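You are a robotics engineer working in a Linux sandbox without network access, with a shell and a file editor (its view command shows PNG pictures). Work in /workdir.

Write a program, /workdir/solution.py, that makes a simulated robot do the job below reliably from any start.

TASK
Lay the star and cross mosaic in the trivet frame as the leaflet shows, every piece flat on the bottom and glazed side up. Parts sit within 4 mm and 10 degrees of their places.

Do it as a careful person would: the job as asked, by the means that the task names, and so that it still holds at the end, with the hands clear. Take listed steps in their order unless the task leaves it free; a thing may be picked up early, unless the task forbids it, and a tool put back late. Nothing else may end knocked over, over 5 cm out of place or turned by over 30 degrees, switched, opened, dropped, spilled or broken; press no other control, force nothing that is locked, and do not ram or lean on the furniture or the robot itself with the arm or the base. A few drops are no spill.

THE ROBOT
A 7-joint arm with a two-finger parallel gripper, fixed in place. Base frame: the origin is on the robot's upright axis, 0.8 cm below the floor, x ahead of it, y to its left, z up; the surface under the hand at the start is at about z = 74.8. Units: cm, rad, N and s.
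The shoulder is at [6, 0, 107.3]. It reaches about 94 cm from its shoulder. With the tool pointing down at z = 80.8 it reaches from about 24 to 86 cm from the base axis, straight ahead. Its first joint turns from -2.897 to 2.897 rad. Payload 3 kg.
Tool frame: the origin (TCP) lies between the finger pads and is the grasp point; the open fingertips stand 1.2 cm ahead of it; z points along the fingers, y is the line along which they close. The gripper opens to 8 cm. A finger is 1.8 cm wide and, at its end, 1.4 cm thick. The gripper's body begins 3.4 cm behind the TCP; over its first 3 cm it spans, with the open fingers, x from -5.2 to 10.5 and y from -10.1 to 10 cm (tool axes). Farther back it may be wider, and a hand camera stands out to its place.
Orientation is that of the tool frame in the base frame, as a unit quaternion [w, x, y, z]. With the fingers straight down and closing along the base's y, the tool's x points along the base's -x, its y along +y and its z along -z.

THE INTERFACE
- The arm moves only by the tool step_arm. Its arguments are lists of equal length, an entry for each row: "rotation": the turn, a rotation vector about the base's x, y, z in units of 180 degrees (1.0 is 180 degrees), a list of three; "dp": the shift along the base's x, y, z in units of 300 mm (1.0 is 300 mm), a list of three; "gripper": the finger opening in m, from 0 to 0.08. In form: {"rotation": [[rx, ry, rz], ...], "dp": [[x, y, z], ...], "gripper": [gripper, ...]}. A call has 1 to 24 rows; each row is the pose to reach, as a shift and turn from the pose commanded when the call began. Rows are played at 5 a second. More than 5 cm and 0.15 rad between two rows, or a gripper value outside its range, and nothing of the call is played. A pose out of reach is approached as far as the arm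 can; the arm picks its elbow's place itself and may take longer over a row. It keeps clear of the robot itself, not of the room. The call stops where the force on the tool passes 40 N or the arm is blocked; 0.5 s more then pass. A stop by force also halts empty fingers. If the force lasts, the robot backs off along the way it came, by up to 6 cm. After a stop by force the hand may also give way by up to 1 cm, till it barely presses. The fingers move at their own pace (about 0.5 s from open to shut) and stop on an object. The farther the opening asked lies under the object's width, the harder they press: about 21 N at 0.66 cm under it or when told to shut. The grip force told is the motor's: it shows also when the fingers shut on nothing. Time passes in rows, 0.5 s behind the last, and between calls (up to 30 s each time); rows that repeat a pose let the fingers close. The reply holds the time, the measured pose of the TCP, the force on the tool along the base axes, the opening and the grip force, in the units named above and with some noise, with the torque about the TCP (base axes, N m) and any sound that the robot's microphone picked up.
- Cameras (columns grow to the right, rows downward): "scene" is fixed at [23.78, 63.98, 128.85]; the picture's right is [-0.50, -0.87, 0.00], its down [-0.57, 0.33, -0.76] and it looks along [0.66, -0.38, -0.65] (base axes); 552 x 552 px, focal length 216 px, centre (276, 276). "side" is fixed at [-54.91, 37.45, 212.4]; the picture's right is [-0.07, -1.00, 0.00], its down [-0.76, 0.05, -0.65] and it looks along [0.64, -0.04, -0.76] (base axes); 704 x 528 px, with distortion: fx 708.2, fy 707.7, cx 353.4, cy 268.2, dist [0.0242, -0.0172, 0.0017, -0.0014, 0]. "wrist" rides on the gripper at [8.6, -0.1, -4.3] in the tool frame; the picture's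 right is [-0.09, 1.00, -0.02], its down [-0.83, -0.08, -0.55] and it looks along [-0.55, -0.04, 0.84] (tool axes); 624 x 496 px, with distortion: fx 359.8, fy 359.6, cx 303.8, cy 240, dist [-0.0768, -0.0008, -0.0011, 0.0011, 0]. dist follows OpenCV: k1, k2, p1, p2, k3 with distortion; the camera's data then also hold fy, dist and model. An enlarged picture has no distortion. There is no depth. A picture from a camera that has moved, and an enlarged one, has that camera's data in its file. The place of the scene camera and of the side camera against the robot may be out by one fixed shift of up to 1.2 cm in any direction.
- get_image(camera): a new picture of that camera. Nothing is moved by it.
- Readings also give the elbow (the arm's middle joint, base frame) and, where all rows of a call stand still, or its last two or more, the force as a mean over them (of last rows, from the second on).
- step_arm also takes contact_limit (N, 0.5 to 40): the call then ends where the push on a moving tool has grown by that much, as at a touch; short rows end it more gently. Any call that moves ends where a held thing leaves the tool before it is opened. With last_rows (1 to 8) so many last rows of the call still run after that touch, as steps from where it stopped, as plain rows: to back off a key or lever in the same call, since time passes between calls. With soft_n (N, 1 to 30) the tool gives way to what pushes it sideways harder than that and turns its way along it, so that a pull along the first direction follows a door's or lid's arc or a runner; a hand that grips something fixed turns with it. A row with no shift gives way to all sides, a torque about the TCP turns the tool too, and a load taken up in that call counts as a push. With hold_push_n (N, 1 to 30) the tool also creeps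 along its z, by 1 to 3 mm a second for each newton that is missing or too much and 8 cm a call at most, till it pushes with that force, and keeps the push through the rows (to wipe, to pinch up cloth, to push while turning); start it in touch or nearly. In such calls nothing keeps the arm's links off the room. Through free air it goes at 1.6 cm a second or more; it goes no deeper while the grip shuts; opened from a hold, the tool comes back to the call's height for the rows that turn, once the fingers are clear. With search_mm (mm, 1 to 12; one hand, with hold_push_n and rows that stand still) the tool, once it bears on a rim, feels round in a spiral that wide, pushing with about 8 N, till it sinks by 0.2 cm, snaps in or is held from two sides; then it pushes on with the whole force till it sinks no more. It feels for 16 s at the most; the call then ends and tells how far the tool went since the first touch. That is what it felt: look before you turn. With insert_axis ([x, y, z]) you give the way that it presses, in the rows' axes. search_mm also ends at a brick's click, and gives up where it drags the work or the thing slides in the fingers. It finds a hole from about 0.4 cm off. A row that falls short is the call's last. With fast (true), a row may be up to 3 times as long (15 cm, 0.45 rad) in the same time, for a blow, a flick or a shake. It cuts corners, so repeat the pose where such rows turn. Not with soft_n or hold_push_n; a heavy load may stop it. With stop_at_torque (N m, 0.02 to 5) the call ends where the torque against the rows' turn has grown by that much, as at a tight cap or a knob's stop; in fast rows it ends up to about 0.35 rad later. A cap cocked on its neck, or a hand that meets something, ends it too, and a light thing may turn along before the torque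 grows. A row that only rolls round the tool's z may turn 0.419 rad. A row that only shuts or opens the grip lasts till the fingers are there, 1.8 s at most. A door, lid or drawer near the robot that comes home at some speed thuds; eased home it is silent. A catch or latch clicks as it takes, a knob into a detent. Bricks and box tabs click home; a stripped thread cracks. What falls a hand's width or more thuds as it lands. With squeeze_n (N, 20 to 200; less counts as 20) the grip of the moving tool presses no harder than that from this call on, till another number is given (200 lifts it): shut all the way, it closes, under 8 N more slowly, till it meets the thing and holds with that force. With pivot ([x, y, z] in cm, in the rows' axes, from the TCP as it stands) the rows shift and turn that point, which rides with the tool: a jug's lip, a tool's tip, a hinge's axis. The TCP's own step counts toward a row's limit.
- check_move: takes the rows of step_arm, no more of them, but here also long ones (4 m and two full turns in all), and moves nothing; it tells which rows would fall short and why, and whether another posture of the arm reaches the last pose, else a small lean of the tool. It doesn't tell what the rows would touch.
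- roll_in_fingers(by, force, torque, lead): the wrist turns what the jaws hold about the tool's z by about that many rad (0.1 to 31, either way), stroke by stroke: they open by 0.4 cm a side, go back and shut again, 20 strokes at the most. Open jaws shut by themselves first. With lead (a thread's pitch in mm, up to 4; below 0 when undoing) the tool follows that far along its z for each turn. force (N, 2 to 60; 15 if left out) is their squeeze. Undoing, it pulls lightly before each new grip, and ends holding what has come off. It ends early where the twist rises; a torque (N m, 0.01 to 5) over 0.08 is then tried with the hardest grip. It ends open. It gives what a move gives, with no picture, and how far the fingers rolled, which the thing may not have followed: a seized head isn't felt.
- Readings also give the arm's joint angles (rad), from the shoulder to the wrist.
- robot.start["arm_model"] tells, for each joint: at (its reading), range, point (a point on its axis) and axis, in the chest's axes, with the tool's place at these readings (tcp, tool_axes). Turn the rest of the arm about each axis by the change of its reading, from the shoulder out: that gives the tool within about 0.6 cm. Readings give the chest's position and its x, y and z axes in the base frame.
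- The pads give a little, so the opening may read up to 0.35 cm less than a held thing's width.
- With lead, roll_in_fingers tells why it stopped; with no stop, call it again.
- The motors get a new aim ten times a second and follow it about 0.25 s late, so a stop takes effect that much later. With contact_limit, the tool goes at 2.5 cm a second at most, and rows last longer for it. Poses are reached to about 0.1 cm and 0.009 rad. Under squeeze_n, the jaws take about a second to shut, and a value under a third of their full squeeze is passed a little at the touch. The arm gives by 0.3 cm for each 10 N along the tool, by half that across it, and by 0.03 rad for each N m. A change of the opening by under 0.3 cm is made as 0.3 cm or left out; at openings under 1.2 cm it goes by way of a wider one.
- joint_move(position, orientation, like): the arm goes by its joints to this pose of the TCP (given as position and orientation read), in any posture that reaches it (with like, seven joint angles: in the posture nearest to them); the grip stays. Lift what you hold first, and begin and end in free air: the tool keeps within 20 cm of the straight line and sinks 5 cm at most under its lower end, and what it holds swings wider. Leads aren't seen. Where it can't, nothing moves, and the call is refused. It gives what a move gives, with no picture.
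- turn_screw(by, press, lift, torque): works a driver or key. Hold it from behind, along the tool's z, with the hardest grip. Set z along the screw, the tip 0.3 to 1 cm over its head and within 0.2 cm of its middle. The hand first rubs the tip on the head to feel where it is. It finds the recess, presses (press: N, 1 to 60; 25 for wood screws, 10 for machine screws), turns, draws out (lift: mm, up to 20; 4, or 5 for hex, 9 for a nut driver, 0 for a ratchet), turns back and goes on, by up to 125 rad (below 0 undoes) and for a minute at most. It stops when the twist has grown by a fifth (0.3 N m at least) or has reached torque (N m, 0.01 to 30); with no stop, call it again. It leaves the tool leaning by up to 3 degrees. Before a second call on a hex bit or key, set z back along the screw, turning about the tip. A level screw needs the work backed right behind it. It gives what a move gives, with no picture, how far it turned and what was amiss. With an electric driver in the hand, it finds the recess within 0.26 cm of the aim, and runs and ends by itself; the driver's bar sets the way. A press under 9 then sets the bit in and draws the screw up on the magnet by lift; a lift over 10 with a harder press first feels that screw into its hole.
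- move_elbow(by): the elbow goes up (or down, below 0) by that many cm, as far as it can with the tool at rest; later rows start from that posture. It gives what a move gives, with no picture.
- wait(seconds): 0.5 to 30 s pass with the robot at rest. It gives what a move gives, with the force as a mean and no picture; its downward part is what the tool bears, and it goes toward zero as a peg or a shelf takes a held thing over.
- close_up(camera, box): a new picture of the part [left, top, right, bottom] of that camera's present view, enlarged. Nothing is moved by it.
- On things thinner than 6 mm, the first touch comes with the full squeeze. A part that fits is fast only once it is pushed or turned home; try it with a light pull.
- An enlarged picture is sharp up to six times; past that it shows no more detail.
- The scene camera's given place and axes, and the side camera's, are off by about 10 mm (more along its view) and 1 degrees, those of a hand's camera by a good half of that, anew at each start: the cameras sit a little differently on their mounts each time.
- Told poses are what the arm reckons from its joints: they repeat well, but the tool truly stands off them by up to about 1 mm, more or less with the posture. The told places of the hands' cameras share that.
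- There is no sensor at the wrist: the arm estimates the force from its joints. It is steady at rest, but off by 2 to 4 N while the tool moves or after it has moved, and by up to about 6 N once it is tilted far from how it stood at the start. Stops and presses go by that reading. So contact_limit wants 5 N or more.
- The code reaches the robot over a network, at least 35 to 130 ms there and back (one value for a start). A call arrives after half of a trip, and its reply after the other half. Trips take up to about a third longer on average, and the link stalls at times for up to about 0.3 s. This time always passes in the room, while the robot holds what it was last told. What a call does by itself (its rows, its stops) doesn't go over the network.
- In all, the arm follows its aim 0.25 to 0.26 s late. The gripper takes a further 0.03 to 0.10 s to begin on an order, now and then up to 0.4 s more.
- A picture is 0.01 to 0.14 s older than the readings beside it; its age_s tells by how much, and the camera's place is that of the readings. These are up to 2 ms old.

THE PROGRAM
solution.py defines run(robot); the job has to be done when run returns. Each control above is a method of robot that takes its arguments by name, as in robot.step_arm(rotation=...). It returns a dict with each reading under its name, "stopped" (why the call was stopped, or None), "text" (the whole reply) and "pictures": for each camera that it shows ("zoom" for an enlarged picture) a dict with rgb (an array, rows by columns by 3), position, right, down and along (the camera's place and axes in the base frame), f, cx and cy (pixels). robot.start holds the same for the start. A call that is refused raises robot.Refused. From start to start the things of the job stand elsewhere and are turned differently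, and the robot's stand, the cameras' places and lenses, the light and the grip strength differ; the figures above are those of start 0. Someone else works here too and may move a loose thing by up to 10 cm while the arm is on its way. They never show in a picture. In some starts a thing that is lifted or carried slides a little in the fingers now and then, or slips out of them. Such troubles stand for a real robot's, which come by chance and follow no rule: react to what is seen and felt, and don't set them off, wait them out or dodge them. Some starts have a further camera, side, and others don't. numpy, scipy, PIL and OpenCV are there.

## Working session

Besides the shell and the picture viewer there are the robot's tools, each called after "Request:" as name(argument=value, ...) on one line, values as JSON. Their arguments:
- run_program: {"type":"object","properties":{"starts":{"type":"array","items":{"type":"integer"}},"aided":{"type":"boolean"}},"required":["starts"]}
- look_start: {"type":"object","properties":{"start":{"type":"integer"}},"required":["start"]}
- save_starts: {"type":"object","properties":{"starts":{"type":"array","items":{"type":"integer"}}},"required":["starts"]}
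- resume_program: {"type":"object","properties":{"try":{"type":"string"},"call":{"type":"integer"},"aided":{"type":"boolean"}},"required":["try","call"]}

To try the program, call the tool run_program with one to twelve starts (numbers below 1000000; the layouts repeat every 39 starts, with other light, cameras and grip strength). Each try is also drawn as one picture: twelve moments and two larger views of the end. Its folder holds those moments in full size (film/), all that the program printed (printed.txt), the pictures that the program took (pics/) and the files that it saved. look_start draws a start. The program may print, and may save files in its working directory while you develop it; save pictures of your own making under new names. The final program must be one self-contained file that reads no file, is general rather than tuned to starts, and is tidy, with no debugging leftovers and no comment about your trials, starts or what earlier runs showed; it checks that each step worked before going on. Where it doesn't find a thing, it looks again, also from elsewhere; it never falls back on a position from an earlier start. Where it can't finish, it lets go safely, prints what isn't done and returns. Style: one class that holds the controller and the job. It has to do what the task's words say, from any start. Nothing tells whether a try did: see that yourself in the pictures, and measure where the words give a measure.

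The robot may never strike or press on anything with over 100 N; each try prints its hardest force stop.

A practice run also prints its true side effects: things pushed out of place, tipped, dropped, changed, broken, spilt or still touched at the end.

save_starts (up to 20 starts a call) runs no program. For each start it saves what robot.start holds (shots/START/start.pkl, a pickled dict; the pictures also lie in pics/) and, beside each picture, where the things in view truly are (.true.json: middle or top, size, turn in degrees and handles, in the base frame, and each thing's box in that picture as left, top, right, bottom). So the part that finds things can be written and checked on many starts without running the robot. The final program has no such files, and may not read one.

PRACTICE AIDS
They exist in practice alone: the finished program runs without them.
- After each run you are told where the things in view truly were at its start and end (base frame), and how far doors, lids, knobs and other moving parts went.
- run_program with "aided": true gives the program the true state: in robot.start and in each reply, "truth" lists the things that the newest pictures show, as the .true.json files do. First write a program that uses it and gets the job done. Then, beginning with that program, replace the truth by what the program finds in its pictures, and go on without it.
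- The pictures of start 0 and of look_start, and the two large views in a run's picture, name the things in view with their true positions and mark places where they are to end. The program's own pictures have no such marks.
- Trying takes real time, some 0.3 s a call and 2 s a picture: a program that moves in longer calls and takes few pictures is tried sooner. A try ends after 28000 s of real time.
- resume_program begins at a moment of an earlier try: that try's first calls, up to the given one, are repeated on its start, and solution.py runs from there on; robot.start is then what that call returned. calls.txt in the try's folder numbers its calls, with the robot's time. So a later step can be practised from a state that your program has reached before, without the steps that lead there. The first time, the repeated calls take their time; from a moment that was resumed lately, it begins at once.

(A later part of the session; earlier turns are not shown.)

Request:
run_program(starts=[6,7,8,9,10,11,12,13,14,15,16,3], aided=true)

```text
start 6: the program ran to its end; ended at 397 s after 301 calls; force stops 0; side effects: none; picture: runs/014_start6/film.png
truly, at the start (base frame, cm): trivet frame middle [50.4, 31.6, 75.3], turned 148.0 degrees; corner piece middle [41.1, 42.6, 75.2], turned -58.0 degrees; edge piece middle [48.3, 13.8, 75.2], turned 146.0 degrees; star piece middle [58.7, 19.8, 75.2], turned -85.0 degrees; corner piece middle [70.0, 34.3, 75.2], turned 60.0 degrees; edge piece middle [67.9, 3.0, 75.2], turned -150.0 degrees; star piece middle [40.8, 52.3, 75.2], turned 4.0 degrees; corner piece middle [70.3, 10.1, 75.2], turned 76.0 degrees; edge piece middle [49.0, 51.0, 75.2], turned -66.0 degrees; star piece middle [79.4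, 9.0, 75.2], turned -70.0 degrees; corner piece middle [44.2, 60.6, 75.2], turned 26.0 degrees; edge piece middle [32.9, 34.6, 75.2], turned -178.0 degrees; star piece middle [15.4, 38.8, 75.2], turned -81.0 degrees; cross piece middle [75.4, 26.2, 75.2], turned 134.0 degrees; number five tile middle [2.4, 55.9, 79.5], turned -42.0 degrees; sprig tile middle [-3.3, 60.9, 79.5], turned -42.0 degrees
truly, at the end (base frame, cm): trivet frame middle [50.4, 31.6, 75.3], turned 148.0 degrees; corner piece middle [41.1, 42.6, 75.2], turned -58.0 degrees; edge piece middle [48.3, 13.8, 75.2], turned 146.0 degrees; star piece middle [58.7, 19.8, 75.2], turned -85.0 degrees; corner piece middle [42.2, 27.1, 75.9], turned -33.0 degrees; edge piece middle [67.9, 3.0, 75.2], turned -150.0 degrees; star piece middle [40.8, 52.3, 75.2], turned 4.0 degrees; corner piece middle [50.3, 22.2, 75.9], turned 58.0 degrees; edge piece middle [49.0, 51.0, 75.2], turned -66.0 degrees; star piece middle [79.4, 9.0, 75.2], turned -70.0 degrees; corner piece middle [44.2, 60.6, 75.2], turned 26.0 degrees; edge piece middle [32.9, 34.6, 75.2], turned -178.0 degrees; star piece middle [15.4, 38.8, 75.2], turned -81.0 degrees; cross piece middle [75.4, 26.2, 75.2], turned 134.0 degrees; leaflet middle [76.9, 55.0, 86.9], turned -33.0 degrees
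worst mm/dz/deg [269.    7.4 178. ]
cpu 24 pics 58 stops 1

start 7: the program ran to its end; ended at 406 s after 314 calls; force stops 0; side effects: none; picture: runs/014_start7/film.png
truly, at the start (base frame, cm): trivet frame middle [60.2, 33.2, 74.0], turned -50.0 degrees; corner piece middle [52.1, 58.7, 73.8], turned 2.0 degrees; edge piece middle [45.2, 66.6, 73.8], turned 143.0 degrees; star piece middle [25.5, 54.0, 73.8], turned -67.0 degrees; corner piece middle [51.7, 12.5, 73.8], turned 120.0 degrees; edge piece middle [92.4, 18.2, 73.8], turned -54.0 degrees; star piece middle [59.8, 9.0, 73.8], turned -110.0 degrees; corner piece middle [65.4, 16.9, 73.8], turned 28.0 degrees; edge piece middle [36.0, 62.0, 73.8], turned 84.0 degrees; star piece middle [76.8, 11.9, 73.8], turned 68.0 degrees; corner piece middle [31.8, 40.6, 73.8], turned -51.0 degrees; edge piece middle [20.4, 49.3, 73.8], turned -82.0 degrees; star piece middle [40.5, 39.6, 73.8], turned 43.0 degrees; cross piece middle [68.9, 1.0, 73.8], turned -144.0 degrees
truly, at the end (base frame, cm): trivet frame middle [60.2, 33.2, 74.0], turned -50.0 degrees; corner piece middle [70.1, 34.9, 74.6], turned 130.0 degrees; edge piece middle [66.2, 31.8, 74.6], turned 40.0 degrees; star piece middle [25.5, 54.0, 73.8], turned -67.0 degrees; corner piece middle [62.4, 28.5, 74.6], turned 40.0 degrees; edge piece middle [92.4, 18.2, 73.8], turned -54.0 degrees; star piece middle [59.8, 9.0, 73.8], turned -110.0 degrees; corner piece middle [56.0, 36.1, 74.6], turned -50.0 degrees; edge piece middle [59.2, 32.3, 74.6], turned -50.0 degrees; star piece middle [76.8, 11.9, 73.8], turned 68.0 degrees; corner piece middle [63.5, 42.7, 74.6], turned -140.0 degrees; edge piece middle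 [59.8, 39.3, 74.6], turned -140.0 degrees; star piece middle [40.5, 39.6, 73.8], turned 43.0 degrees; cross piece middle [68.9, 1.0, 73.8], turned -144.0 degrees; leaflet middle [83.1, 51.8, 85.8], turned -36.0 degrees
worst mm/dz/deg [350.1   8.3  90. ]
cpu 13 pics 43 stops 25

start 8: the program ran to its end; ended at 478 s after 358 calls; force stops 0; side effects: none; picture: runs/014_start8/film.png
truly, at the start (base frame, cm): trivet frame middle [51.6, 24.0, 74.4], turned -34.0 degrees; corner piece middle [44.8, 11.3, 74.2], turned 35.0 degrees; edge piece middle [26.9, 36.2, 74.2], turned 70.0 degrees; star piece middle [22.8, 27.4, 74.2], turned 134.0 degrees; corner piece middle [78.6, 12.4, 74.2], turned -33.0 degrees; edge piece middle [46.7, 41.7, 74.2], turned 91.0 degrees; star piece middle [64.3, -1.3, 74.2], turned 71.0 degrees; corner piece middle [51.2, 7.6, 74.2], turned 162.0 degrees; edge piece middle [59.1, 13.1, 74.2], turned 41.0 degrees; star piece middle [71.0, 21.3, 74.2], turned 151.0 degrees; corner piece middle [50.8, 1.5, 74.2], turned 88.0 degrees; edge piece middle [13.9, 45.0, 74.2], turned 8.0 degrees; star piece middle [61.5, 6.6, 74.2], turned 41.0 degrees; cross piece middle [76.9, -4.2, 74.2], turned -82.0 degrees; leaflet middle [73.3, 48.8, 87.9], turned -44.0 degrees
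truly, at the end (base frame, cm): trivet frame middle [51.6, 24.0, 74.4], turned -34.0 degrees; corner piece middle [52.2, 33.2, 75.0], turned -124.0 degrees; edge piece middle [55.9, 30.6, 75.0], turned 146.0 degrees; star piece middle [22.8, 27.4, 74.2], turned 134.0 degrees; corner piece middle [47.1, 25.5, 75.0], turned -34.0 degrees; edge piece middle [50.9, 22.9, 75.0], turned -34.0 degrees; star piece middle [64.3, -1.3, 74.2], turned 71.0 degrees; corner piece middle [59.9, 28.0, 75.0], turned 146.0 degrees; edge piece middle [57.1, 24.3, 75.0], turned 56.0 degrees; star piece middle [49.2, 26.0, 75.0], turned 146.0 degrees; corner piece middle [54.7, 20.4, 75.0], turned 56.0 degrees; edge piece middle [49.7, 29.2, 75.0], turned -124.0 degrees; star piece middle [61.5, 6.6, 74.2], turned 41.0 degrees; cross piece middle [76.9, -4.2, 74.2], turned -82.0 degrees; thumb nut middle [8.5, 55.4, 74.3], turned -45.0 degrees; sprig tile middle [-3.2, 53.4, 78.2], turned -41.0 degrees
ne 1219, in run
    getattr(job, 'run', job.work)()
    ~~~~~~~~~~~~~~~~~~~~~~~~~~~~~^^
  File "solution.py", line 1129, in work
    self.lay_one(empty[0].name)
    ~~~~~~~~~~~~^^^^^^^^^^^^^^^
  File "solution.py", line 1159, in new
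    r = old(self, *a, **k)
  File "solution.py", line 1099, in lay_one
    raise RuntimeError(f'no loose {name} was found')
RuntimeError: no loose blue star was found

cpu 20 pics 60 stops 2

start 9: the program ran to its end; ended at 540 s after 409 calls; force stops 0; side effects: none; picture: runs/014_start9/film.png
truly, at the start (base frame, cm): trivet frame middle [50.6, 31.4, 74.2], turned -28.0 degrees; corner piece middle [45.8, 15.2, 74.0], turned -119.0 degrees; edge piece middle [39.8, 39.6, 74.0], turned -38.0 degrees; star piece middle [32.2, 32.4, 74.0], turned -31.0 degrees; corner piece middle [53.2, 18.3, 74.0], turned 152.0 degrees; edge piece middle [82.0, 20.3, 74.0], turned -157.0 degrees; star piece middle [34.1, 64.2, 74.0], turned -67.0 degrees; corner piece middle [72.2, 33.9, 74.0], turned -140.0 degrees; edge piece middle [23.7, 67.4, 74.0], turned 146.0 degrees; star piece middle [56.0, 9.1, 74.0], turned -161.0 degrees; corner piece middle [69.6, 15.6, 74.0], turned -26.0 degrees; edge piece middle [65.8, 24.1, 74.0], turned 61.0 degrees; star piece middle [24.4, 48.9, 74.0], turned -117.0 degrees; cross piece middle [37.5, 52.9, 74.0], turned -11.0 degrees; number five tile middle [0.6, 60.3, 78.0], turned -41.0 degrees; sprig tile middle [-4.7, 64.9, 78.0], turned -41.0 degrees
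truly, at the end (base frame, cm): trivet frame middle [50.6, 31.4, 74.2], turned -28.0 degrees; corner piece middle [45.6, 32.4, 74.8], turned -28.0 degrees; edge piece middle [56.4, 32.2, 74.8], turned 62.0 degrees; star piece middle [47.9, 33.1, 74.8], turned -28.0 degrees; corner piece middle [54.3, 27.9, 74.8], turned 62.0 degrees; edge piece middle [54.4, 38.6, 74.8], turned 152.0 degrees; star piece middle [53.5, 30.2, 74.8], turned -73.0 degrees; corner piece middle [50.2, 41.0, 74.8], turned -118.0 degrees; edge piece middle [50.0, 30.3, 74.8], turned -28.0 degrees; star piece middle [56.4, 35.7, 74.8], turned 107.0 degrees; corner piece middle [58.9, 36.5, 74.8], turned 152.0 degrees; edge piece middle [47.9, 36.7, 74.8], turned -118.0 degrees; star piece middle [50.9, 38.7, 74.8], turned -73.0 degrees; cross piece middle [52.2, 34.5, 74.8], turned 62.0 degrees; leaflet middle [75.2, 58.8, 87.0], turned -45.0 degrees
worst mm/dz/deg [1.7 0.2 0. ]
cpu 16 pics 66 stops 1

start 10: the program ran to its end; ended at 610 s after 446 calls; force stops 0; side effects: none; picture: runs/014_start10/film.png
truly, at the start (base frame, cm): trivet frame middle [45.2, 34.4, 75.1], turned -43.0 degrees; corner piece middle [39.5, 19.3, 74.9], turned -164.0 degrees; edge piece middle [16.9, 49.5, 74.9], turned 133.0 degrees; star piece middle [7.1, 54.2, 74.9], turned -54.0 degrees; corner piece middle [51.2, 3.9, 74.9], turned 106.0 degrees; edge piece middle [47.9, 16.5, 74.9], turned -151.0 degrees; star piece middle [31.7, 40.7, 74.9], turned -147.0 degrees; corner piece middle [33.2, 71.7, 74.9], turned 25.0 degrees; edge piece middle [24.2, 43.6, 74.9], turned 152.0 degrees; star piece middle [77.0, 22.2, 74.9], turned 28.0 degrees; corner piece middle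 [40.9, 11.6, 74.9], turned 117.0 degrees; edge piece middle [61.9, 15.6, 74.9], turned 38.0 degrees; star piece middle [27.5, 57.7, 74.9], turned -97.0 degrees; cross piece middle [61.5, 41.8, 74.9], turned 120.0 degrees; number five tile middle [-8.4, 65.9, 78.8], turned -45.0 degrees; thumb nut middle [1.0, 75.7, 75.0], turned -95.0 degrees
truly, at the end (base frame, cm): trivet frame middle [45.2, 34.4, 75.1], turned -43.0 degrees; corner piece middle [40.9, 36.7, 75.7], turned -44.0 degrees; edge piece middle [44.2, 40.1, 75.7], turned -133.0 degrees; star piece middle [51.9, 37.0, 75.7], turned -43.0 degrees; corner piece middle [47.4, 43.5, 75.7], turned -133.0 degrees; edge piece middle [51.0, 33.7, 75.7], turned 47.0 degrees; star piece middle [47.4, 41.2, 75.7], turned -133.0 degrees; corner piece middle [47.9, 30.2, 75.7], turned 47.0 degrees; edge piece middle [44.4, 33.5, 75.7], turned -43.0 degrees; star piece middle [43.2, 36.7, 75.7], turned 137.0 degrees; corner piece middle [54.3, 37.1, 75.7], turned 137.0 degrees; edge piece middle [50.7, 40.3, 75.7], turned 137.0 degrees; star piece middle [47.7, 32.5, 75.7], turned -88.0 degrees; cross piece middle [47.6, 36.9, 75.7], turned 137.0 degrees; leaflet middle [67.4, 57.6, 88.3], turned -47.0 degrees
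worst mm/dz/deg [1.7 0.5 1. ]
cpu 16 pics 68 stops 2

start 11: the program ran to its end; ended at 540 s after 413 calls; force stops 0; side effects: none; picture: runs/014_start11/film.png
truly, at the start (base frame, cm): trivet frame middle [56.1, 30.4, 75.1], turned -51.0 degrees; corner piece middle [40.6, 37.3, 74.9], turned -165.0 degrees; edge piece middle [33.5, 59.1, 74.9], turned -19.0 degrees; star piece middle [59.5, 3.2, 74.9], turned -84.0 degrees; corner piece middle [72.5, 7.2, 74.9], turned 138.0 degrees; edge piece middle [80.7, 27.9, 74.9], turned -36.0 degrees; star piece middle [42.7, 62.9, 74.9], turned -143.0 degrees; corner piece middle [69.9, -8.1, 74.9], turned 167.0 degrees; edge piece middle [88.0, 12.1, 74.9], turned 24.0 degrees; star piece middle [51.2, 53.3, 74.9], turned 171.0 degrees; corner piece middle [85.4, 21.8, 74.9], turned 99.0 degrees; edge piece middle [30.4, 35.9, 74.9], turned -167.0 degrees; star piece middle [49.9, 41.9, 74.9], turned 43.0 degrees; cross piece middle [59.0, 49.1, 74.9], turned 155.0 degrees
truly, at the end (base frame, cm): trivet frame middle [56.1, 30.4, 75.1], turned -51.0 degrees; corner piece middle [58.1, 25.5, 75.7], turned 39.0 degrees; edge piece middle [55.0, 29.5, 75.7], turned -52.0 degrees; star piece middle [54.2, 33.2, 75.7], turned -51.0 degrees; corner piece middle [66.1, 31.9, 75.7], turned 130.0 degrees; edge piece middle [55.8, 36.7, 75.7], turned -141.0 degrees; star piece middle [59.5, 37.4, 75.7], turned -141.0 degrees; corner piece middle [51.8, 33.5, 75.7], turned -51.0 degrees; edge piece middle [62.8, 35.9, 75.7], turned 129.0 degrees; star piece middle [63.7, 32.2, 75.7], turned 174.0 degrees; corner piece middle [59.8, 39.9, 75.7], turned -140.0 degrees; edge piece middle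 [62.1, 28.8, 75.7], turned 38.0 degrees; star piece middle [58.4, 27.9, 75.7], turned -6.0 degrees; cross piece middle [58.9, 32.7, 75.7], turned -142.0 degrees; leaflet middle [81.1, 54.0, 88.3], turned -48.0 degrees
worst mm/dz/deg [1.1 0.6 1. ]
cpu 15 pics 65 stops 1

start 12: the program ran to its end; ended at 174 s after 120 calls; force stops 0; side effects: none; picture: runs/014_start12/film.png
truly, at the start (base frame, cm): trivet frame middle [32.2, 46.2, 74.1], turned -67.0 degrees; corner piece middle [24.4, 60.0, 73.9], turned 93.0 degrees; edge piece middle [9.8, 71.8, 73.9], turned 54.0 degrees; star piece middle [44.3, 9.6, 73.9], turned 116.0 degrees; corner piece middle [47.6, 21.5, 73.9], turned 28.0 degrees; edge piece middle [24.2, 64.6, 73.9], turned -102.0 degrees; star piece middle [63.0, 29.4, 73.9], turned 119.0 degrees; corner piece middle [33.8, 71.6, 73.9], turned 34.0 degrees; edge piece middle [44.4, 62.8, 73.9], turned -7.0 degrees; star piece middle [28.1, 77.7, 73.9], turned -38.0 degrees; corner piece middle [39.5, 15.2, 73.9], turned 69.0 degrees; edge piece middle [42.0, 27.8, 73.9], turned 18.0 degrees; star piece middle [10.8, 55.8, 73.9], turned -55.0 degrees; cross piece middle [69.4, 36.7, 73.9], turned 20.0 degrees; number five tile middle [-15.1, 84.7, 77.8], turned -44.0 degrees
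truly, at the end (base frame, cm): trivet frame middle [32.2, 46.2, 74.1], turned -67.0 degrees; corner piece middle [24.4, 60.0, 73.9], turned 93.0 degrees; edge piece middle [9.8, 71.8, 73.9], turned 54.0 degrees; star piece middle [44.3, 9.6, 73.9], turned 116.0 degrees; corner piece middle [47.6, 21.5, 73.9], turned 28.0 degrees; edge piece middle [24.2, 64.6, 73.9], turned -102.0 degrees; star piece middle [63.0, 29.4, 73.9], turned 119.0 degrees; corner piece middle [33.8, 71.6, 73.9], turned 34.0 degrees; edge piece middle [44.4, 62.8, 73.9], turned -7.0 degrees; star piece middle [28.1, 77.7, 73.9], turned -38.0 degrees; corner piece middle [39.5, 15.2, 73.9], turned 69.0 degrees; edge piece middle [42.0, 27.8, 73.9], turned 18.0 degrees; star piece middle [10.8, 55.8, 73.9], turned -55.0 degrees; cross piece middle [69.4, 36.7, 73.9], turned 20.0 degrees; leaflet middle [61.1, 68.0, 86.6], turned -52.0 degrees
Traceback (most recent call last):
  File "solution.py", line 1219, in run
    getattr(job, 'run', job.work)()
    ~~~~~~~~~~~~~~~~~~~~~~~~~~~~~^^
  File "solution.py", line 1122, in work
    raise RuntimeError('the views of the frame do not agree')
RuntimeError: the views of the frame do not agree

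cpu 11 pics 21 stops 6

start 13: the program ran to its end; ended at 532 s after 421 calls; force stops 0; side effects: none; picture: runs/014_start13/film.png
truly, at the start (base frame, cm): trivet frame middle [49.1, 29.7, 75.0], turned -32.0 degrees; corner piece middle [64.0, 13.5, 74.8], turned -140.0 degrees; edge piece middle [44.0, 63.0, 74.8], turned 76.0 degrees; star piece middle [35.1, 42.8, 74.8], turned 118.0 degrees; corner piece middle [28.0, 47.6, 74.8], turned 147.0 degrees; edge piece middle [47.4, 46.9, 74.8], turned -113.0 degrees; star piece middle [36.6, 57.6, 74.8], turned 88.0 degrees; corner piece middle [22.0, 33.3, 74.8], turned 73.0 degrees; edge piece middle [46.7, 14.7, 74.8], turned -22.0 degrees; star piece middle [71.9, 29.5, 74.8], turned 37.0 degrees; corner piece middle [36.7, 18.2, 74.8], turned -57.0 degrees; edge piece middle [28.4, 31.7, 74.8], turned -129.0 degrees; star piece middle [23.0, 61.0, 74.8], turned 114.0 degrees; cross piece middle [64.4, 20.9, 74.8], turned 68.0 degrees; number five tile middle [4.6, 61.0, 78.9], turned -42.0 degrees; sprig tile middle [-0.7, 65.8, 78.9], turned -42.0 degrees
truly, at the end (base frame, cm): trivet frame middle [49.1, 29.7, 75.0], turned -32.0 degrees; corner piece middle [44.3, 31.0, 75.6], turned -32.0 degrees; edge piece middle [53.5, 36.7, 75.6], turned 148.0 degrees; star piece middle [55.3, 33.7, 75.6], turned 103.0 degrees; corner piece middle [52.5, 26.0, 75.6], turned 59.0 degrees; edge piece middle [48.5, 28.6, 75.6], turned -32.0 degrees; star piece middle [49.9, 37.0, 75.6], turned 148.0 degrees; corner piece middle [57.7, 34.2, 75.6], turned 149.0 degrees; edge piece middle [46.9, 35.2, 75.6], turned -122.0 degrees; star piece middle [46.6, 31.6, 75.6], turned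 59.0 degrees; corner piece middle [49.4, 39.3, 75.6], turned -121.0 degrees; edge piece middle [55.1, 30.1, 75.6], turned 59.0 degrees; star piece middle [52.0, 28.2, 75.6], turned 104.0 degrees; cross piece middle [51.0, 32.6, 75.6], turned -121.0 degrees; leaflet middle [75.9, 53.4, 87.4], turned -46.0 degrees
worst mm/dz/deg [1.2 0.1 1. ]
cpu 16 pics 68 stops 2

start 14: the program ran to its end; ended at 557 s after 437 calls; force stops 0; side effects: none; picture: runs/014_start14/film.png
truly, at the start (base frame, cm): trivet frame middle [54.2, 26.2, 74.5], turned -35.0 degrees; corner piece middle [35.1, 29.7, 74.2], turned 2.0 degrees; edge piece middle [32.4, 50.3, 74.2], turned 171.0 degrees; star piece middle [77.2, 22.8, 74.2], turned -25.0 degrees; corner piece middle [75.0, 2.0, 74.2], turned 20.0 degrees; edge piece middle [56.6, 50.3, 74.2], turned -98.0 degrees; star piece middle [44.9, 43.3, 74.2], turned -11.0 degrees; corner piece middle [41.6, 62.8, 74.2], turned 102.0 degrees; edge piece middle [27.7, 32.2, 74.2], turned -170.0 degrees; star piece middle [70.4, -5.3, 74.2], turned -112.0 degrees; corner piece middle [69.6, 27.8, 74.2], turned -35.0 degrees; edge piece middle [80.0, 14.9, 74.2], turned 38.0 degrees; star piece middle [61.5, 5.0, 74.2], turned 137.0 degrees; cross piece middle [23.2, 56.6, 74.2], turned 22.0 degrees
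truly, at the end (base frame, cm): trivet frame middle [57.1, 30.6, 74.5], turned -37.0 degrees; corner piece middle [58.4, 40.6, 75.1], turned -127.0 degrees; edge piece middle [63.3, 30.5, 75.1], turned 53.0 degrees; star piece middle [54.7, 32.9, 75.1], turned 8.0 degrees; corner piece middle [52.2, 32.5, 75.1], turned -37.0 degrees; edge piece middle [62.4, 37.4, 75.1], turned 142.0 degrees; star piece middle [60.0, 28.8, 75.1], turned -38.0 degrees; corner piece middle [60.3, 26.4, 75.1], turned 53.0 degrees; edge piece middle [55.4, 36.5, 75.1], turned -127.0 degrees; star piece middle [64.0, 34.1, 75.1], turned 52.0 degrees; corner piece middle [66.5, 34.4, 75.1], turned 142.0 degrees; edge piece middle [56.3, 29.5, 75.1], turned -38.0 degrees; star piece middle [58.7, 38.1, 75.1], turned -173.0 degrees; cross piece middle [59.4, 33.5, 75.1], turned -38.0 degrees; leaflet middle [76.0, 53.7, 86.2], turned -38.0 degrees
worst mm/dz/deg [2.  0.5 1. ]
cpu 16 pics 71 stops 2

start 15: the program ran to its end; ended at 526 s after 412 calls; force stops 0; side effects: none; picture: runs/014_start15/film.png
truly, at the start (base frame, cm): trivet frame middle [62.7, 32.9, 75.1], turned -32.0 degrees; corner piece middle [36.3, 39.6, 74.9], turned 54.0 degrees; edge piece middle [44.9, 26.4, 74.9], turned -133.0 degrees; star piece middle [57.3, 59.0, 74.9], turned -109.0 degrees; corner piece middle [66.3, 52.5, 74.9], turned -166.0 degrees; edge piece middle [83.6, 24.2, 74.9], turned -157.0 degrees; star piece middle [83.5, 12.2, 74.9], turned -2.0 degrees; corner piece middle [37.3, 52.1, 74.9], turned 17.0 degrees; edge piece middle [36.5, 33.4, 74.9], turned -58.0 degrees; star piece middle [77.4, 2.5, 74.9], turned 78.0 degrees; corner piece middle [73.8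, 19.6, 74.9], turned 36.0 degrees; edge piece middle [44.9, 34.0, 74.9], turned 3.0 degrees; star piece middle [64.9, 7.8, 74.9], turned -67.0 degrees; cross piece middle [49.1, 43.5, 74.9], turned 69.0 degrees
truly, at the end (base frame, cm): trivet frame middle [62.7, 32.9, 75.1], turned -32.0 degrees; corner piece middle [66.3, 29.0, 75.7], turned 58.0 degrees; edge piece middle [68.9, 33.3, 75.7], turned 59.0 degrees; star piece middle [69.1, 37.0, 75.7], turned -121.0 degrees; corner piece middle [62.8, 42.7, 75.7], turned -125.0 degrees; edge piece middle [67.3, 40.1, 75.7], turned 149.0 degrees; star piece middle [65.7, 31.4, 75.7], turned 14.0 degrees; corner piece middle [57.6, 34.3, 75.7], turned -32.0 degrees; edge piece middle [62.0, 31.6, 75.7], turned -32.0 degrees; star piece middle [60.0, 34.9, 75.7], turned 104.0 degrees; corner piece middle [71.6, 37.7, 75.7], turned 148.0 degrees; edge piece middle [60.3, 38.6, 75.7], turned -121.0 degrees; star piece middle [63.5, 40.4, 75.7], turned -76.0 degrees; cross piece middle [64.6, 35.9, 75.7], turned -31.0 degrees; leaflet middle [91.7, 52.8, 87.2], turned -47.0 degrees
worst mm/dz/deg [3.2 0.5 3. ]
cpu 16 pics 66 stops 2

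start 16: the program ran to its end; ended at 530 s after 407 calls; force stops 0; side effects: none; picture: runs/014_start16/film.png
truly, at the start (base frame, cm): trivet frame middle [54.3, 26.7, 75.6], turned -25.0 degrees; corner piece middle [74.7, 26.8, 75.4], turned 47.0 degrees; edge piece middle [79.6, 17.0, 75.4], turned -14.0 degrees; star piece middle [40.7, 35.4, 75.4], turned -146.0 degrees; corner piece middle [67.9, -8.9, 75.4], turned 74.0 degrees; edge piece middle [30.9, 31.8, 75.4], turned -53.0 degrees; star piece middle [51.3, 55.0, 75.4], turned 91.0 degrees; corner piece middle [47.6, 48.1, 75.4], turned -117.0 degrees; edge piece middle [24.4, 37.5, 75.4], turned -97.0 degrees; star piece middle [36.2, 58.2, 75.4], turned -22.0 degrees; corner piece middle [47.5, 40.5, 75.4], turned 6.0 degrees; edge piece middle [70.6, 11.6, 75.4], turned 72.0 degrees; star piece middle [62.2, 43.7, 75.4], turned -22.0 degrees; cross piece middle [73.0, -3.3, 75.4], turned -50.0 degrees; number five tile middle [9.5, 52.1, 79.7], turned -35.0 degrees; sprig tile middle [3.5, 56.3, 79.7], turned -35.0 degrees
truly, at the end (base frame, cm): trivet frame middle [54.3, 26.7, 75.6], turned -25.0 degrees; corner piece middle [49.5, 27.4, 76.2], turned -25.0 degrees; edge piece middle [59.9, 27.7, 76.2], turned 65.0 degrees; star piece middle [59.8, 31.1, 76.2], turned -160.0 degrees; corner piece middle [62.0, 32.0, 76.2], turned 154.0 degrees; edge piece middle [53.8, 25.5, 76.2], turned -26.0 degrees; star piece middle [57.2, 25.6, 76.2], turned 155.0 degrees; corner piece middle [53.5, 35.9, 76.2], turned -115.0 degrees; edge piece middle [51.5, 31.6, 76.2], turned -116.0 degrees; star piece middle [51.7, 28.2, 76.2], turned -115.0 degrees; corner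 piece middle [58.0, 23.5, 76.2], turned 65.0 degrees; edge piece middle [57.7, 33.9, 76.2], turned 155.0 degrees; star piece middle [54.3, 33.7, 76.2], turned 20.0 degrees; cross piece middle [55.8, 29.7, 76.2], turned 155.0 degrees; leaflet middle [79.9, 49.4, 87.2], turned -36.0 degrees
worst mm/dz/deg [1.2 0.4 1. ]
cpu 15 pics 66 stops 1

start 3: the program ran to its end; ended at 671 s after 511 calls; force stops 0; side effects: none; picture: runs/014_start3/film.png
truly, at the start (base frame, cm): trivet frame middle [70.3, 17.3, 74.4], turned -54.0 degrees; corner piece middle [57.9, 35.2, 74.2], turned 92.0 degrees; edge piece middle [43.1, 48.0, 74.2], turned 98.0 degrees; star piece middle [62.3, 46.1, 74.2], turned 43.0 degrees; corner piece middle [83.5, 25.5, 74.2], turned -114.0 degrees; edge piece middle [67.4, 36.6, 74.2], turned 176.0 degrees; star piece middle [51.6, 11.2, 74.2], turned 105.0 degrees; corner piece middle [31.6, 35.1, 74.2], turned -18.0 degrees; edge piece middle [51.9, 41.3, 74.2], turned 29.0 degrees; star piece middle [75.7, -8.9, 74.2], turned -172.0 degrees; corner piece middle [62.1, 0.3, 74.2], turned 134.0 degrees; edge piece middle [92.4, 13.1, 74.2], turned -81.0 degrees; star piece middle [46.1, 27.8, 74.2], turned -7.0 degrees; cross piece middle [94.2, 3.7, 74.2], turned -108.0 degrees
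truly, at the end (base frame, cm): trivet frame middle [70.3, 17.3, 74.4], turned -54.0 degrees; corner piece middle [66.2, 20.5, 75.0], turned -53.0 degrees; edge piece middle [69.2, 16.5, 75.0], turned -54.0 degrees; star piece middle [68.6, 20.2, 75.0], turned 126.0 degrees; corner piece middle [74.2, 26.5, 75.0], turned -146.0 degrees; edge piece middle [70.3, 23.5, 75.0], turned -144.0 degrees; star piece middle [73.9, 24.1, 75.0], turned 126.0 degrees; corner piece middle [72.1, 12.3, 75.0], turned 36.0 degrees; edge piece middle [76.1, 15.5, 75.0], turned 36.0 degrees; star piece middle [77.9, 18.7, 75.0], turned -144.0 degrees; corner piece middle [80.3, 18.4, 75.0], turned 126.0 degrees; edge piece middle [77.2, 22.5, 75.0], turned 126.0 degrees; star piece middle [72.5, 14.8, 75.0], turned -144.0 degrees; cross piece middle [94.2, 3.7, 74.2], turned -108.0 degrees; leaflet middle [93.0, 41.5, 87.6], turned -49.0 degrees
worst mm/dz/deg [262.2   8.4  36. ]
cpu 22 pics 78 stops 4
```

```bash
cd /workdir; for n in 7 10 12 13 14 15 3; do echo "== $n"; grep "!!" runs/014_start$n/log.txt | grep -v "in row 1[0-9]: the force" | sed -n 1,3p | cut -c1-170; done; echo; grep -v "   move\|   snap" runs/014_start6/log.txt | sed -n '50,62p' | cut -c1-300; echo; grep -v "   move\|   snap" runs/014_start8/log.txt | tail -42 | head -14| cut -c1-250; echo;  grep "fit\|find" runs/014_start12/log.txt | head -9 | cut -c1-200; echo; grep -v "   move\|   snap" runs/014_start3/log.txt | grep "plan\|take" | cut -c1-140 | tail -16
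```

```text
== 7
 359.8 c262 !! STOP S(92.70 17.88 82.11 y-55.4 l0.0) at S(82.97 23.98 82.12 y-53.7 l-0.2) None [-0.50, -0.10, 0.40] [out of reach, approached as far as the arm can]
 362.0 c264 !! STOP S(92.70 17.88 82.11 y-55.4 l0.0) at S(82.96 23.98 82.14 y-53.7 l-0.2) None [-0.10, -1.40, 0.10] [out of reach, approached as far as the arm can]
 363.7 c266 !! STOP S(92.70 17.88 82.11 y-55.4 l0.0) at S(83.05 23.79 82.18 y-54.3 l-0.2) None [-0.70, -1.00, 1.00] [out of reach, approached as far as the arm can]
== 10
== 12
 101.6 c69 !! STOP S(34.43 44.12 86.98 y238.4 l-25.0) at S(34.57 44.25 87.77 y235.9 l-23.4) None [0.90, -0.50, 0.10] [out of reach, approached as far as the arm can]
 103.4 c71 !! STOP S(34.43 44.12 86.98 y238.4 l-25.0) at S(34.46 44.24 87.77 y235.9 l-23.4) None [1.90, 0.10, 0.10] [out of reach, approached as far as the arm can]
 155.4 c106 !! STOP S(34.53 44.05 88.30 y238.3 l-25.0) at S(34.67 44.21 88.43 y235.7 l-23.8) None [2.20, 1.20, -1.60] [out of reach, approached as far as the arm can]
== 13
== 14
== 15
== 3
 663.4 c503 !! STOP S(94.04 3.68 82.60 y26.6 l10.0) at S(88.06 9.62 82.66 y35.6 l6.9) None [-0.60, -0.60, -0.30] [out of reach, approached as far as the arm can]
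 665.1 c505 !! STOP S(94.04 3.68 82.60 y26.6 l10.0) at S(88.14 9.39 82.66 y35.7 l7.0) None [-0.70, -0.60, -1.00] [out of reach, approached as far as the arm can]

 156.6 c111 lower S(51.32 22.26 77.17 y58.4 l-3.7) 0.31 -> True off mm [-0.58 -0.23  0.37]
 157.8 c112 set_fingers 1.39 -> 1.39
 161.8 c115 lay <corner P(-6.40 6.40 0.80 y-90.0 t0.0)> P(-6.40 6.40 0.80 y-90.0 t0.0) -> True
 164.1 c118    fit frame [ 0.21 -0.04 -0.1   0.    0.    0.01] [0.88] [0.99]
 164.1 c118 locate_frame -> True P(48.54 28.74 74.52 y148.9 t0.0)
 164.1 c118    fit corner [-0.35 -0.76  0.    0.    0.   -0.03] [1.] [0.98]
 164.1 c118 inspect <corner P(-6.40 6.40 0.80 y-90.0 t0.0)> view22 -> True RES P(-0.04 -0.08 -0.00 y-0.2 t0.0)
 164.1 c118 lay_one corner -> None
 164.1 c118 search corner None -> True
 164.1 c118 plan corner -> [<corner P(70.52 32.27 74.55 y59.5 t0.0)>, <P(1.92 0.45 1.84 y-90.0 t0.0) 0.71 0.00>, <corner P(6.40 6.40 0.80 y180.0 t0.0)>, P(6.40 6.40 0.80 y180.0 t0.0)]
 171.2 c123 notice view23 [70.52 32.27] 16 -> [<cross P(75.47 26.23 74.55 y45.0 t0.0)>, <corner P(70.54 32.38 74.55 y60.4 t0.0)>]
 176.9 c126 set_fingers 0 -> 0.59
 178.7 c127 take <corner P(70.52 32.27 74.55 y59.5 t0.0)> <P(1.92 0.45 1.84 y-90.0 t0.0) 0.71 0.00> -> True

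 380.3 c278 search blue star None -> True
 380.3 c278 plan blue star -> [<blue star P(71.05 21.51 73.67 y15.4 t0.0)>, <P(0.00 0.00 1.82 y-112.5 t0.0) 5.14 0.00>, <blue star P(-3.20 -3.20 0.80 y0.0 t0.0)>, P(-3.20 -3.20 0.80 y45.0 t0.0)]
 386.7 c283 notice view45 [71.05 21.51] 16 -> [<blue star P(71.07 21.44 73.67 y15.4 t0.0)>]
 392.4 c286 set_fingers 0 -> 5.00
 394.3 c287 take <blue star P(71.05 21.51 73.67 y15.4 t0.0)> <P(0.00 0.00 1.82 y-112.5 t0.0) 5.14 0.00> -> True
 398.8 c291    fit star [ 0.15 -0.3   0.4  -0.02  0.02  0.06] [0.95] [0.93]
 398.8 c291 measure_held -> True P(0.02 -0.03 1.86 y-112.1 t0.2)
 400.1 c293    fit frame [ 0.69 -0.   -0.06  0.    0.   -0.  ] [0.38] [0.98]
 400.1 c293 locate_frame -> True P(53.44 26.86 73.64 y-33.9 t0.0)
 407.1 c298 lower S(49.23 26.06 76.25 y79.0 l0.1) 0.64 -> True off mm [-0.11  0.32 -0.12]
 408.4 c299 set_fingers 5.80 -> 5.81
 409.8 c300 lay <blue star P(-3.20 -3.20 0.80 y0.0 t0.0)> P(-3.20 -3.20 0.80 y45.0 t0.0) -> True
 412.1 c303    fit frame [-0.24  0.17  0.01  0.    0.   -0.  ] [0.5] [1.]
 412.1 c303 locate_frame -> True P(53.43 26.89 73.64 y-33.9 t0.0)

  10.8 c8 find_frame -> None P(35.30 47.99 74.30 y-65.5 t0.0) 1.06
  21.7 c15    fit frame [ 0.4   1.57 -0.33  0.01  0.01  0.14] [1.] [1.]
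  28.3 c20    fit frame [ 0.38 -0.6   2.43 -0.    0.09  0.14] [1.] [1.]
  35.1 c25    fit frame [ 0.01 -0.17 -1.48 -0.05  0.06  0.14] [0.97] [1.]
  41.8 c30    fit frame [ 0.37  0.65  0.59 -0.09  0.01  0.15] [1.] [1.]
  48.4 c35    fit frame [ 0.46 -0.62  0.52 -0.05 -0.05  0.13] [0.88] [1.]
  48.4 c35    fit frame [ 0.5   1.36  0.08  0.03 -0.02  0.05 -0.21  0.26  1.07 -0.05 [1.   1.   0.97 1.   0.88] [1.   1.   1.   1.   0.43]
  48.4 c35 fit_mount -> False 5 P(0.00 0.00 0.00 y0.0 t0.0) P(35.30 47.99 74.30 y-65.5 t0.0) 1.0600
  61.9 c42 find_frame -> None P(35.44 47.90 74.30 y-65.5 t0.0) 1.06

 428.7 c326 plan edge -> [<edge P(90.71 12.90 73.60 y-81.0 t0.0)>, <P(-2.03 0.00 0.69 y90.0 t35.0) 1.72 14.77>, None, None]
 444.1 c335 take <edge P(90.71 12.90 73.60 y-81.0 t0.0)> <P(-2.03 0.00 0.69 y90.0 t35.0) 1.72 14.77> -> False
 444.1 c335 plan edge -> [<edge P(90.80 12.91 73.60 y-81.6 t0.0)>, <P(-2.03 0.00 0.69 y90.0 t35.0) 1.72 14.77>, None, None]
 454.7 c344 take <edge P(90.80 12.91 73.60 y-81.6 t0.0)> <P(-2.03 0.00 0.69 y90.0 t35.0) 1.72 14.77> -> True
 488.9 c369 plan edge -> [<edge P(67.79 -0.15 73.60 y-85.2 t0.0)>, <P(0.00 -1.63 1.93 y180.0 t0.0) 3.04 0.50>, <edge P(0.00 6.40 0.80 y180.0
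 505.8 c379 take <edge P(67.79 -0.15 73.60 y-85.2 t0.0)> <P(0.00 -1.63 1.93 y180.0 t0.0) 3.04 0.50> -> True
 528.9 c397 plan yellow star -> [<yellow star P(75.61 -8.81 73.60 y8.0 t0.0)>, <P(0.00 -0.00 1.93 y-157.5 t0.0) 5.56 0.00>, <yellow star P(3
 542.5 c406 take <yellow star P(75.61 -8.81 73.60 y8.0 t0.0)> <P(0.00 -0.00 1.93 y-157.5 t0.0) 5.56 0.00> -> True
 560.0 c422 plan yellow star -> [<yellow star P(62.39 46.06 73.60 y-1.9 t0.0)>, <P(0.00 0.00 1.93 y157.5 t0.0) 5.56 0.00>, <yellow star P(-3
 574.2 c431 take <yellow star P(62.39 46.06 73.60 y-1.9 t0.0)> <P(0.00 0.00 1.93 y157.5 t0.0) 5.56 0.00> -> True
 591.6 c447 plan blue star -> [<blue star P(46.16 27.89 73.60 y38.9 t0.0)>, <P(0.00 0.00 1.93 y-22.5 t0.0) 5.56 0.00>, <blue star P(3.20 -3.
 609.9 c459 take <blue star P(46.16 27.89 73.60 y38.9 t0.0)> <P(0.00 0.00 1.93 y-22.5 t0.0) 5.56 0.00> -> True
 630.5 c476 plan blue star -> [<blue star P(51.61 11.30 73.60 y14.8 t0.0)>, <P(0.00 -0.00 1.93 y-157.5 t0.0) 5.56 0.00>, <blue star P(-3.20 
 643.1 c485 take <blue star P(51.61 11.30 73.60 y14.8 t0.0)> <P(0.00 -0.00 1.93 y-157.5 t0.0) 5.56 0.00> -> True
 660.0 c501 plan cross -> [<cross P(94.23 3.78 73.60 y71.6 t0.0)>, <P(0.12 0.00 1.92 y134.6 t10.0) 4.23 1.46>, <cross P(0.00 0.00 0.80 y0.0 
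 665.1 c505 take <cross P(94.23 3.78 73.60 y71.6 t0.0)> <P(0.12 0.00 1.92 y134.6 t10.0) 4.23 1.46> -> False
```

```bash
cd /workdir && grep -v "   move" runs/014_start6/log.txt | awk '$1>178 && $1<232' | grep -v "search\|lay_one\|plan" | cut -c1-190 | head -32; grep "measure_held" runs/014_start6/log.txt| cut -c1-100; grep "survey\|star" runs/014_start8/log.txt | grep -v "plan\|take\|lay\|insp" | sed 's/<\(edge\|corner\|cross\)[^>]*>,\?//g' | head -7| cut -c1-330; python dev/show.py 014_start12 2 0.8 6d; cp dev/m.png dev/a.png;  python dev/show.py 014_start8 2 0.8 7 8; cp dev/m.png dev/b.png; python dev/show.py 014_start6 3 0.8 24d 25 26; python - <<'E'
import cv2,numpy as np
a,b,m=[cv2.imread('/workdir/dev/%s.png'%x) for x in 'abm']
cv2.imwrite('/workdir/dev/m.png',np.vstack([np.hstack([a[:,:a.shape[1]//2],b]),m]))
E
```

```text
 178.7 c127 take <corner P(70.52 32.27 74.55 y59.5 t0.0)> <P(1.92 0.45 1.84 y-90.0 t0.0) 0.71 0.00> -> True
 184.1 c131    snap view24
 184.1 c131    fit corner [-1.33 -0.01 -0.26  0.01  0.06 -0.06] [0.7] [1.]
 184.1 c131 measure_held -> True P(1.80 0.44 1.81 y-90.4 t0.3)
 185.3 c133    snap view25
 185.3 c133    fit frame [-0.44 -1.11  0.41  0.    0.   -0.03] [0.58] [0.91]
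 185.3 c133 locate_frame -> True P(48.64 28.81 74.55 y148.8 t0.0)
 192.3 c138 lower S(41.50 28.03 77.14 y58.4 l0.3) 0.34 -> True off mm [0.19 0.43 0.61]
 193.3 c139 set_fingers 1.39 -> 1.39
 197.1 c142 lay <corner P(6.40 6.40 0.80 y180.0 t0.0)> P(6.40 6.40 0.80 y180.0 t0.0) -> True
 199.4 c145    snap view26
 199.4 c145    fit frame [-0.04 -0.08  0.19  0.    0.    0.03] [0.74] [0.98]
 199.4 c145 locate_frame -> True P(48.64 28.81 74.57 y149.0 t0.0)
 199.4 c145    fit corner [-0.75 -0.48  0.    0.    0.   -0.02] [1.] [0.9]
 199.4 c145 inspect <corner P(6.40 6.40 0.80 y180.0 t0.0)> view26 -> True RES P(-0.08 -0.05 0.00 y-0.1 t0.0)
 204.5 c150    snap view27
 204.5 c150 notice view27 [43.46 58.61] 16 -> [<yellow star P(40.80 52.22 74.55 y4.9 t0.0)>, <edge P(47.76 50.31 74.55 y-64.9 t0.0)>]
 210.8 c155    snap view28
 210.8 c155 notice view28 [43.46 58.61 74.55] 24 -> [<yellow star P(40.85 52.29 74.55 y5.0 t0.0)>, <edge P(47.74 50.35 74.55 y-64.9 t0.0)>, <edge P(33.03 35.90 74.55 y-177.7 t0.0)>, <corner 
 210.8 c155 take <corner P(43.46 58.61 74.55 y26.4 t0.0)> <P(1.92 -0.45 1.84 y180.0 t0.0) 0.71 0.00> -> False
 217.2 c160    snap view29
 217.2 c160 notice view29 [43.44 58.61] 16 -> [<yellow star P(40.78 52.23 74.55 y5.0 t0.0)>, <edge P(47.73 50.32 74.55 y-64.8 t0.0)>]
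 223.5 c165    snap view30
 223.5 c165 notice view30 [43.44 58.61 74.55] 24 -> [<yellow star P(40.85 52.27 74.55 y4.9 t0.0)>, <edge P(47.73 50.35 74.55 y-65.0 t0.0)>, <edge P(33.03 35.90 74.55 y-177.7 t0.0)>, <corner 
 223.5 c165 take <corner P(43.44 58.61 74.55 y26.5 t0.0)> <P(1.92 -0.45 1.84 y180.0 t0.0) 0.71 0.00> -> False
 229.9 c170    snap view31
 229.9 c170 notice view31 [43.46 58.6 ] 16 -> [<yellow star P(40.79 52.24 74.55 y4.9 t0.0)>, <edge P(47.74 50.32 74.55 y-64.8 t0.0)>]
 148.2 c104 measure_held -> True P(1.91 -0.47 2.00 y179.5 t3.7)
 184.1 c131 measure_held -> True P(1.80 0.44 1.81 y-90.4 t0.3)
   7.7 c7 read_leaflet -> view1 [65.9  41.22 -0.78 45.15] [blue star, blue star, yellow star, yellow star]
  79.0 c56 notice view9 [55.32 37.57] 38 -> [<yellow star P(61.44 6.75 73.67 y41.5 t0.0)>, <blue star P(71.03 21.40 73.67 y15.7 t0.0)>,   ]
  79.0 c56 notice view10 [66.33 14.29] 38 -> [<yellow star P(61.52 6.76 73.67 y41.3 t0.0)>, <yellow star P(64.29 -1.15 73.67 y26.4 t0.0)>, <blue star P(71.15 21.44 73.67 y15.0 t0.0)>,      ]
  79.0 c56 notice view11 [ 66.91 -11.58] 38 -> [<yellow star P(61.68 6.73 73.67 y41.6 t0.0)>, <yellow star P(64.39 -1.29 73.67 y26.3 t0.0)>, <blue star P(71.20 21.39 73.67 y15.7 t0.0)>,   ]
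  79.0 c56 survey -> None [blue star, corner, corner, corner, cross, edge, edge, edge, yellow star, yellow star] 10 1363
  91.6 c61 notice view12 [52.16  0.14] 16 -> [<yellow star P(61.61 6.75 73.67 y41.3 t0.0)>,   ]
 123.5 c87 notice view16 [76.87 12.01] 16 -> [<blue star P(71.05 21.51 73.67 y15.4 t0.0)>, ]
```

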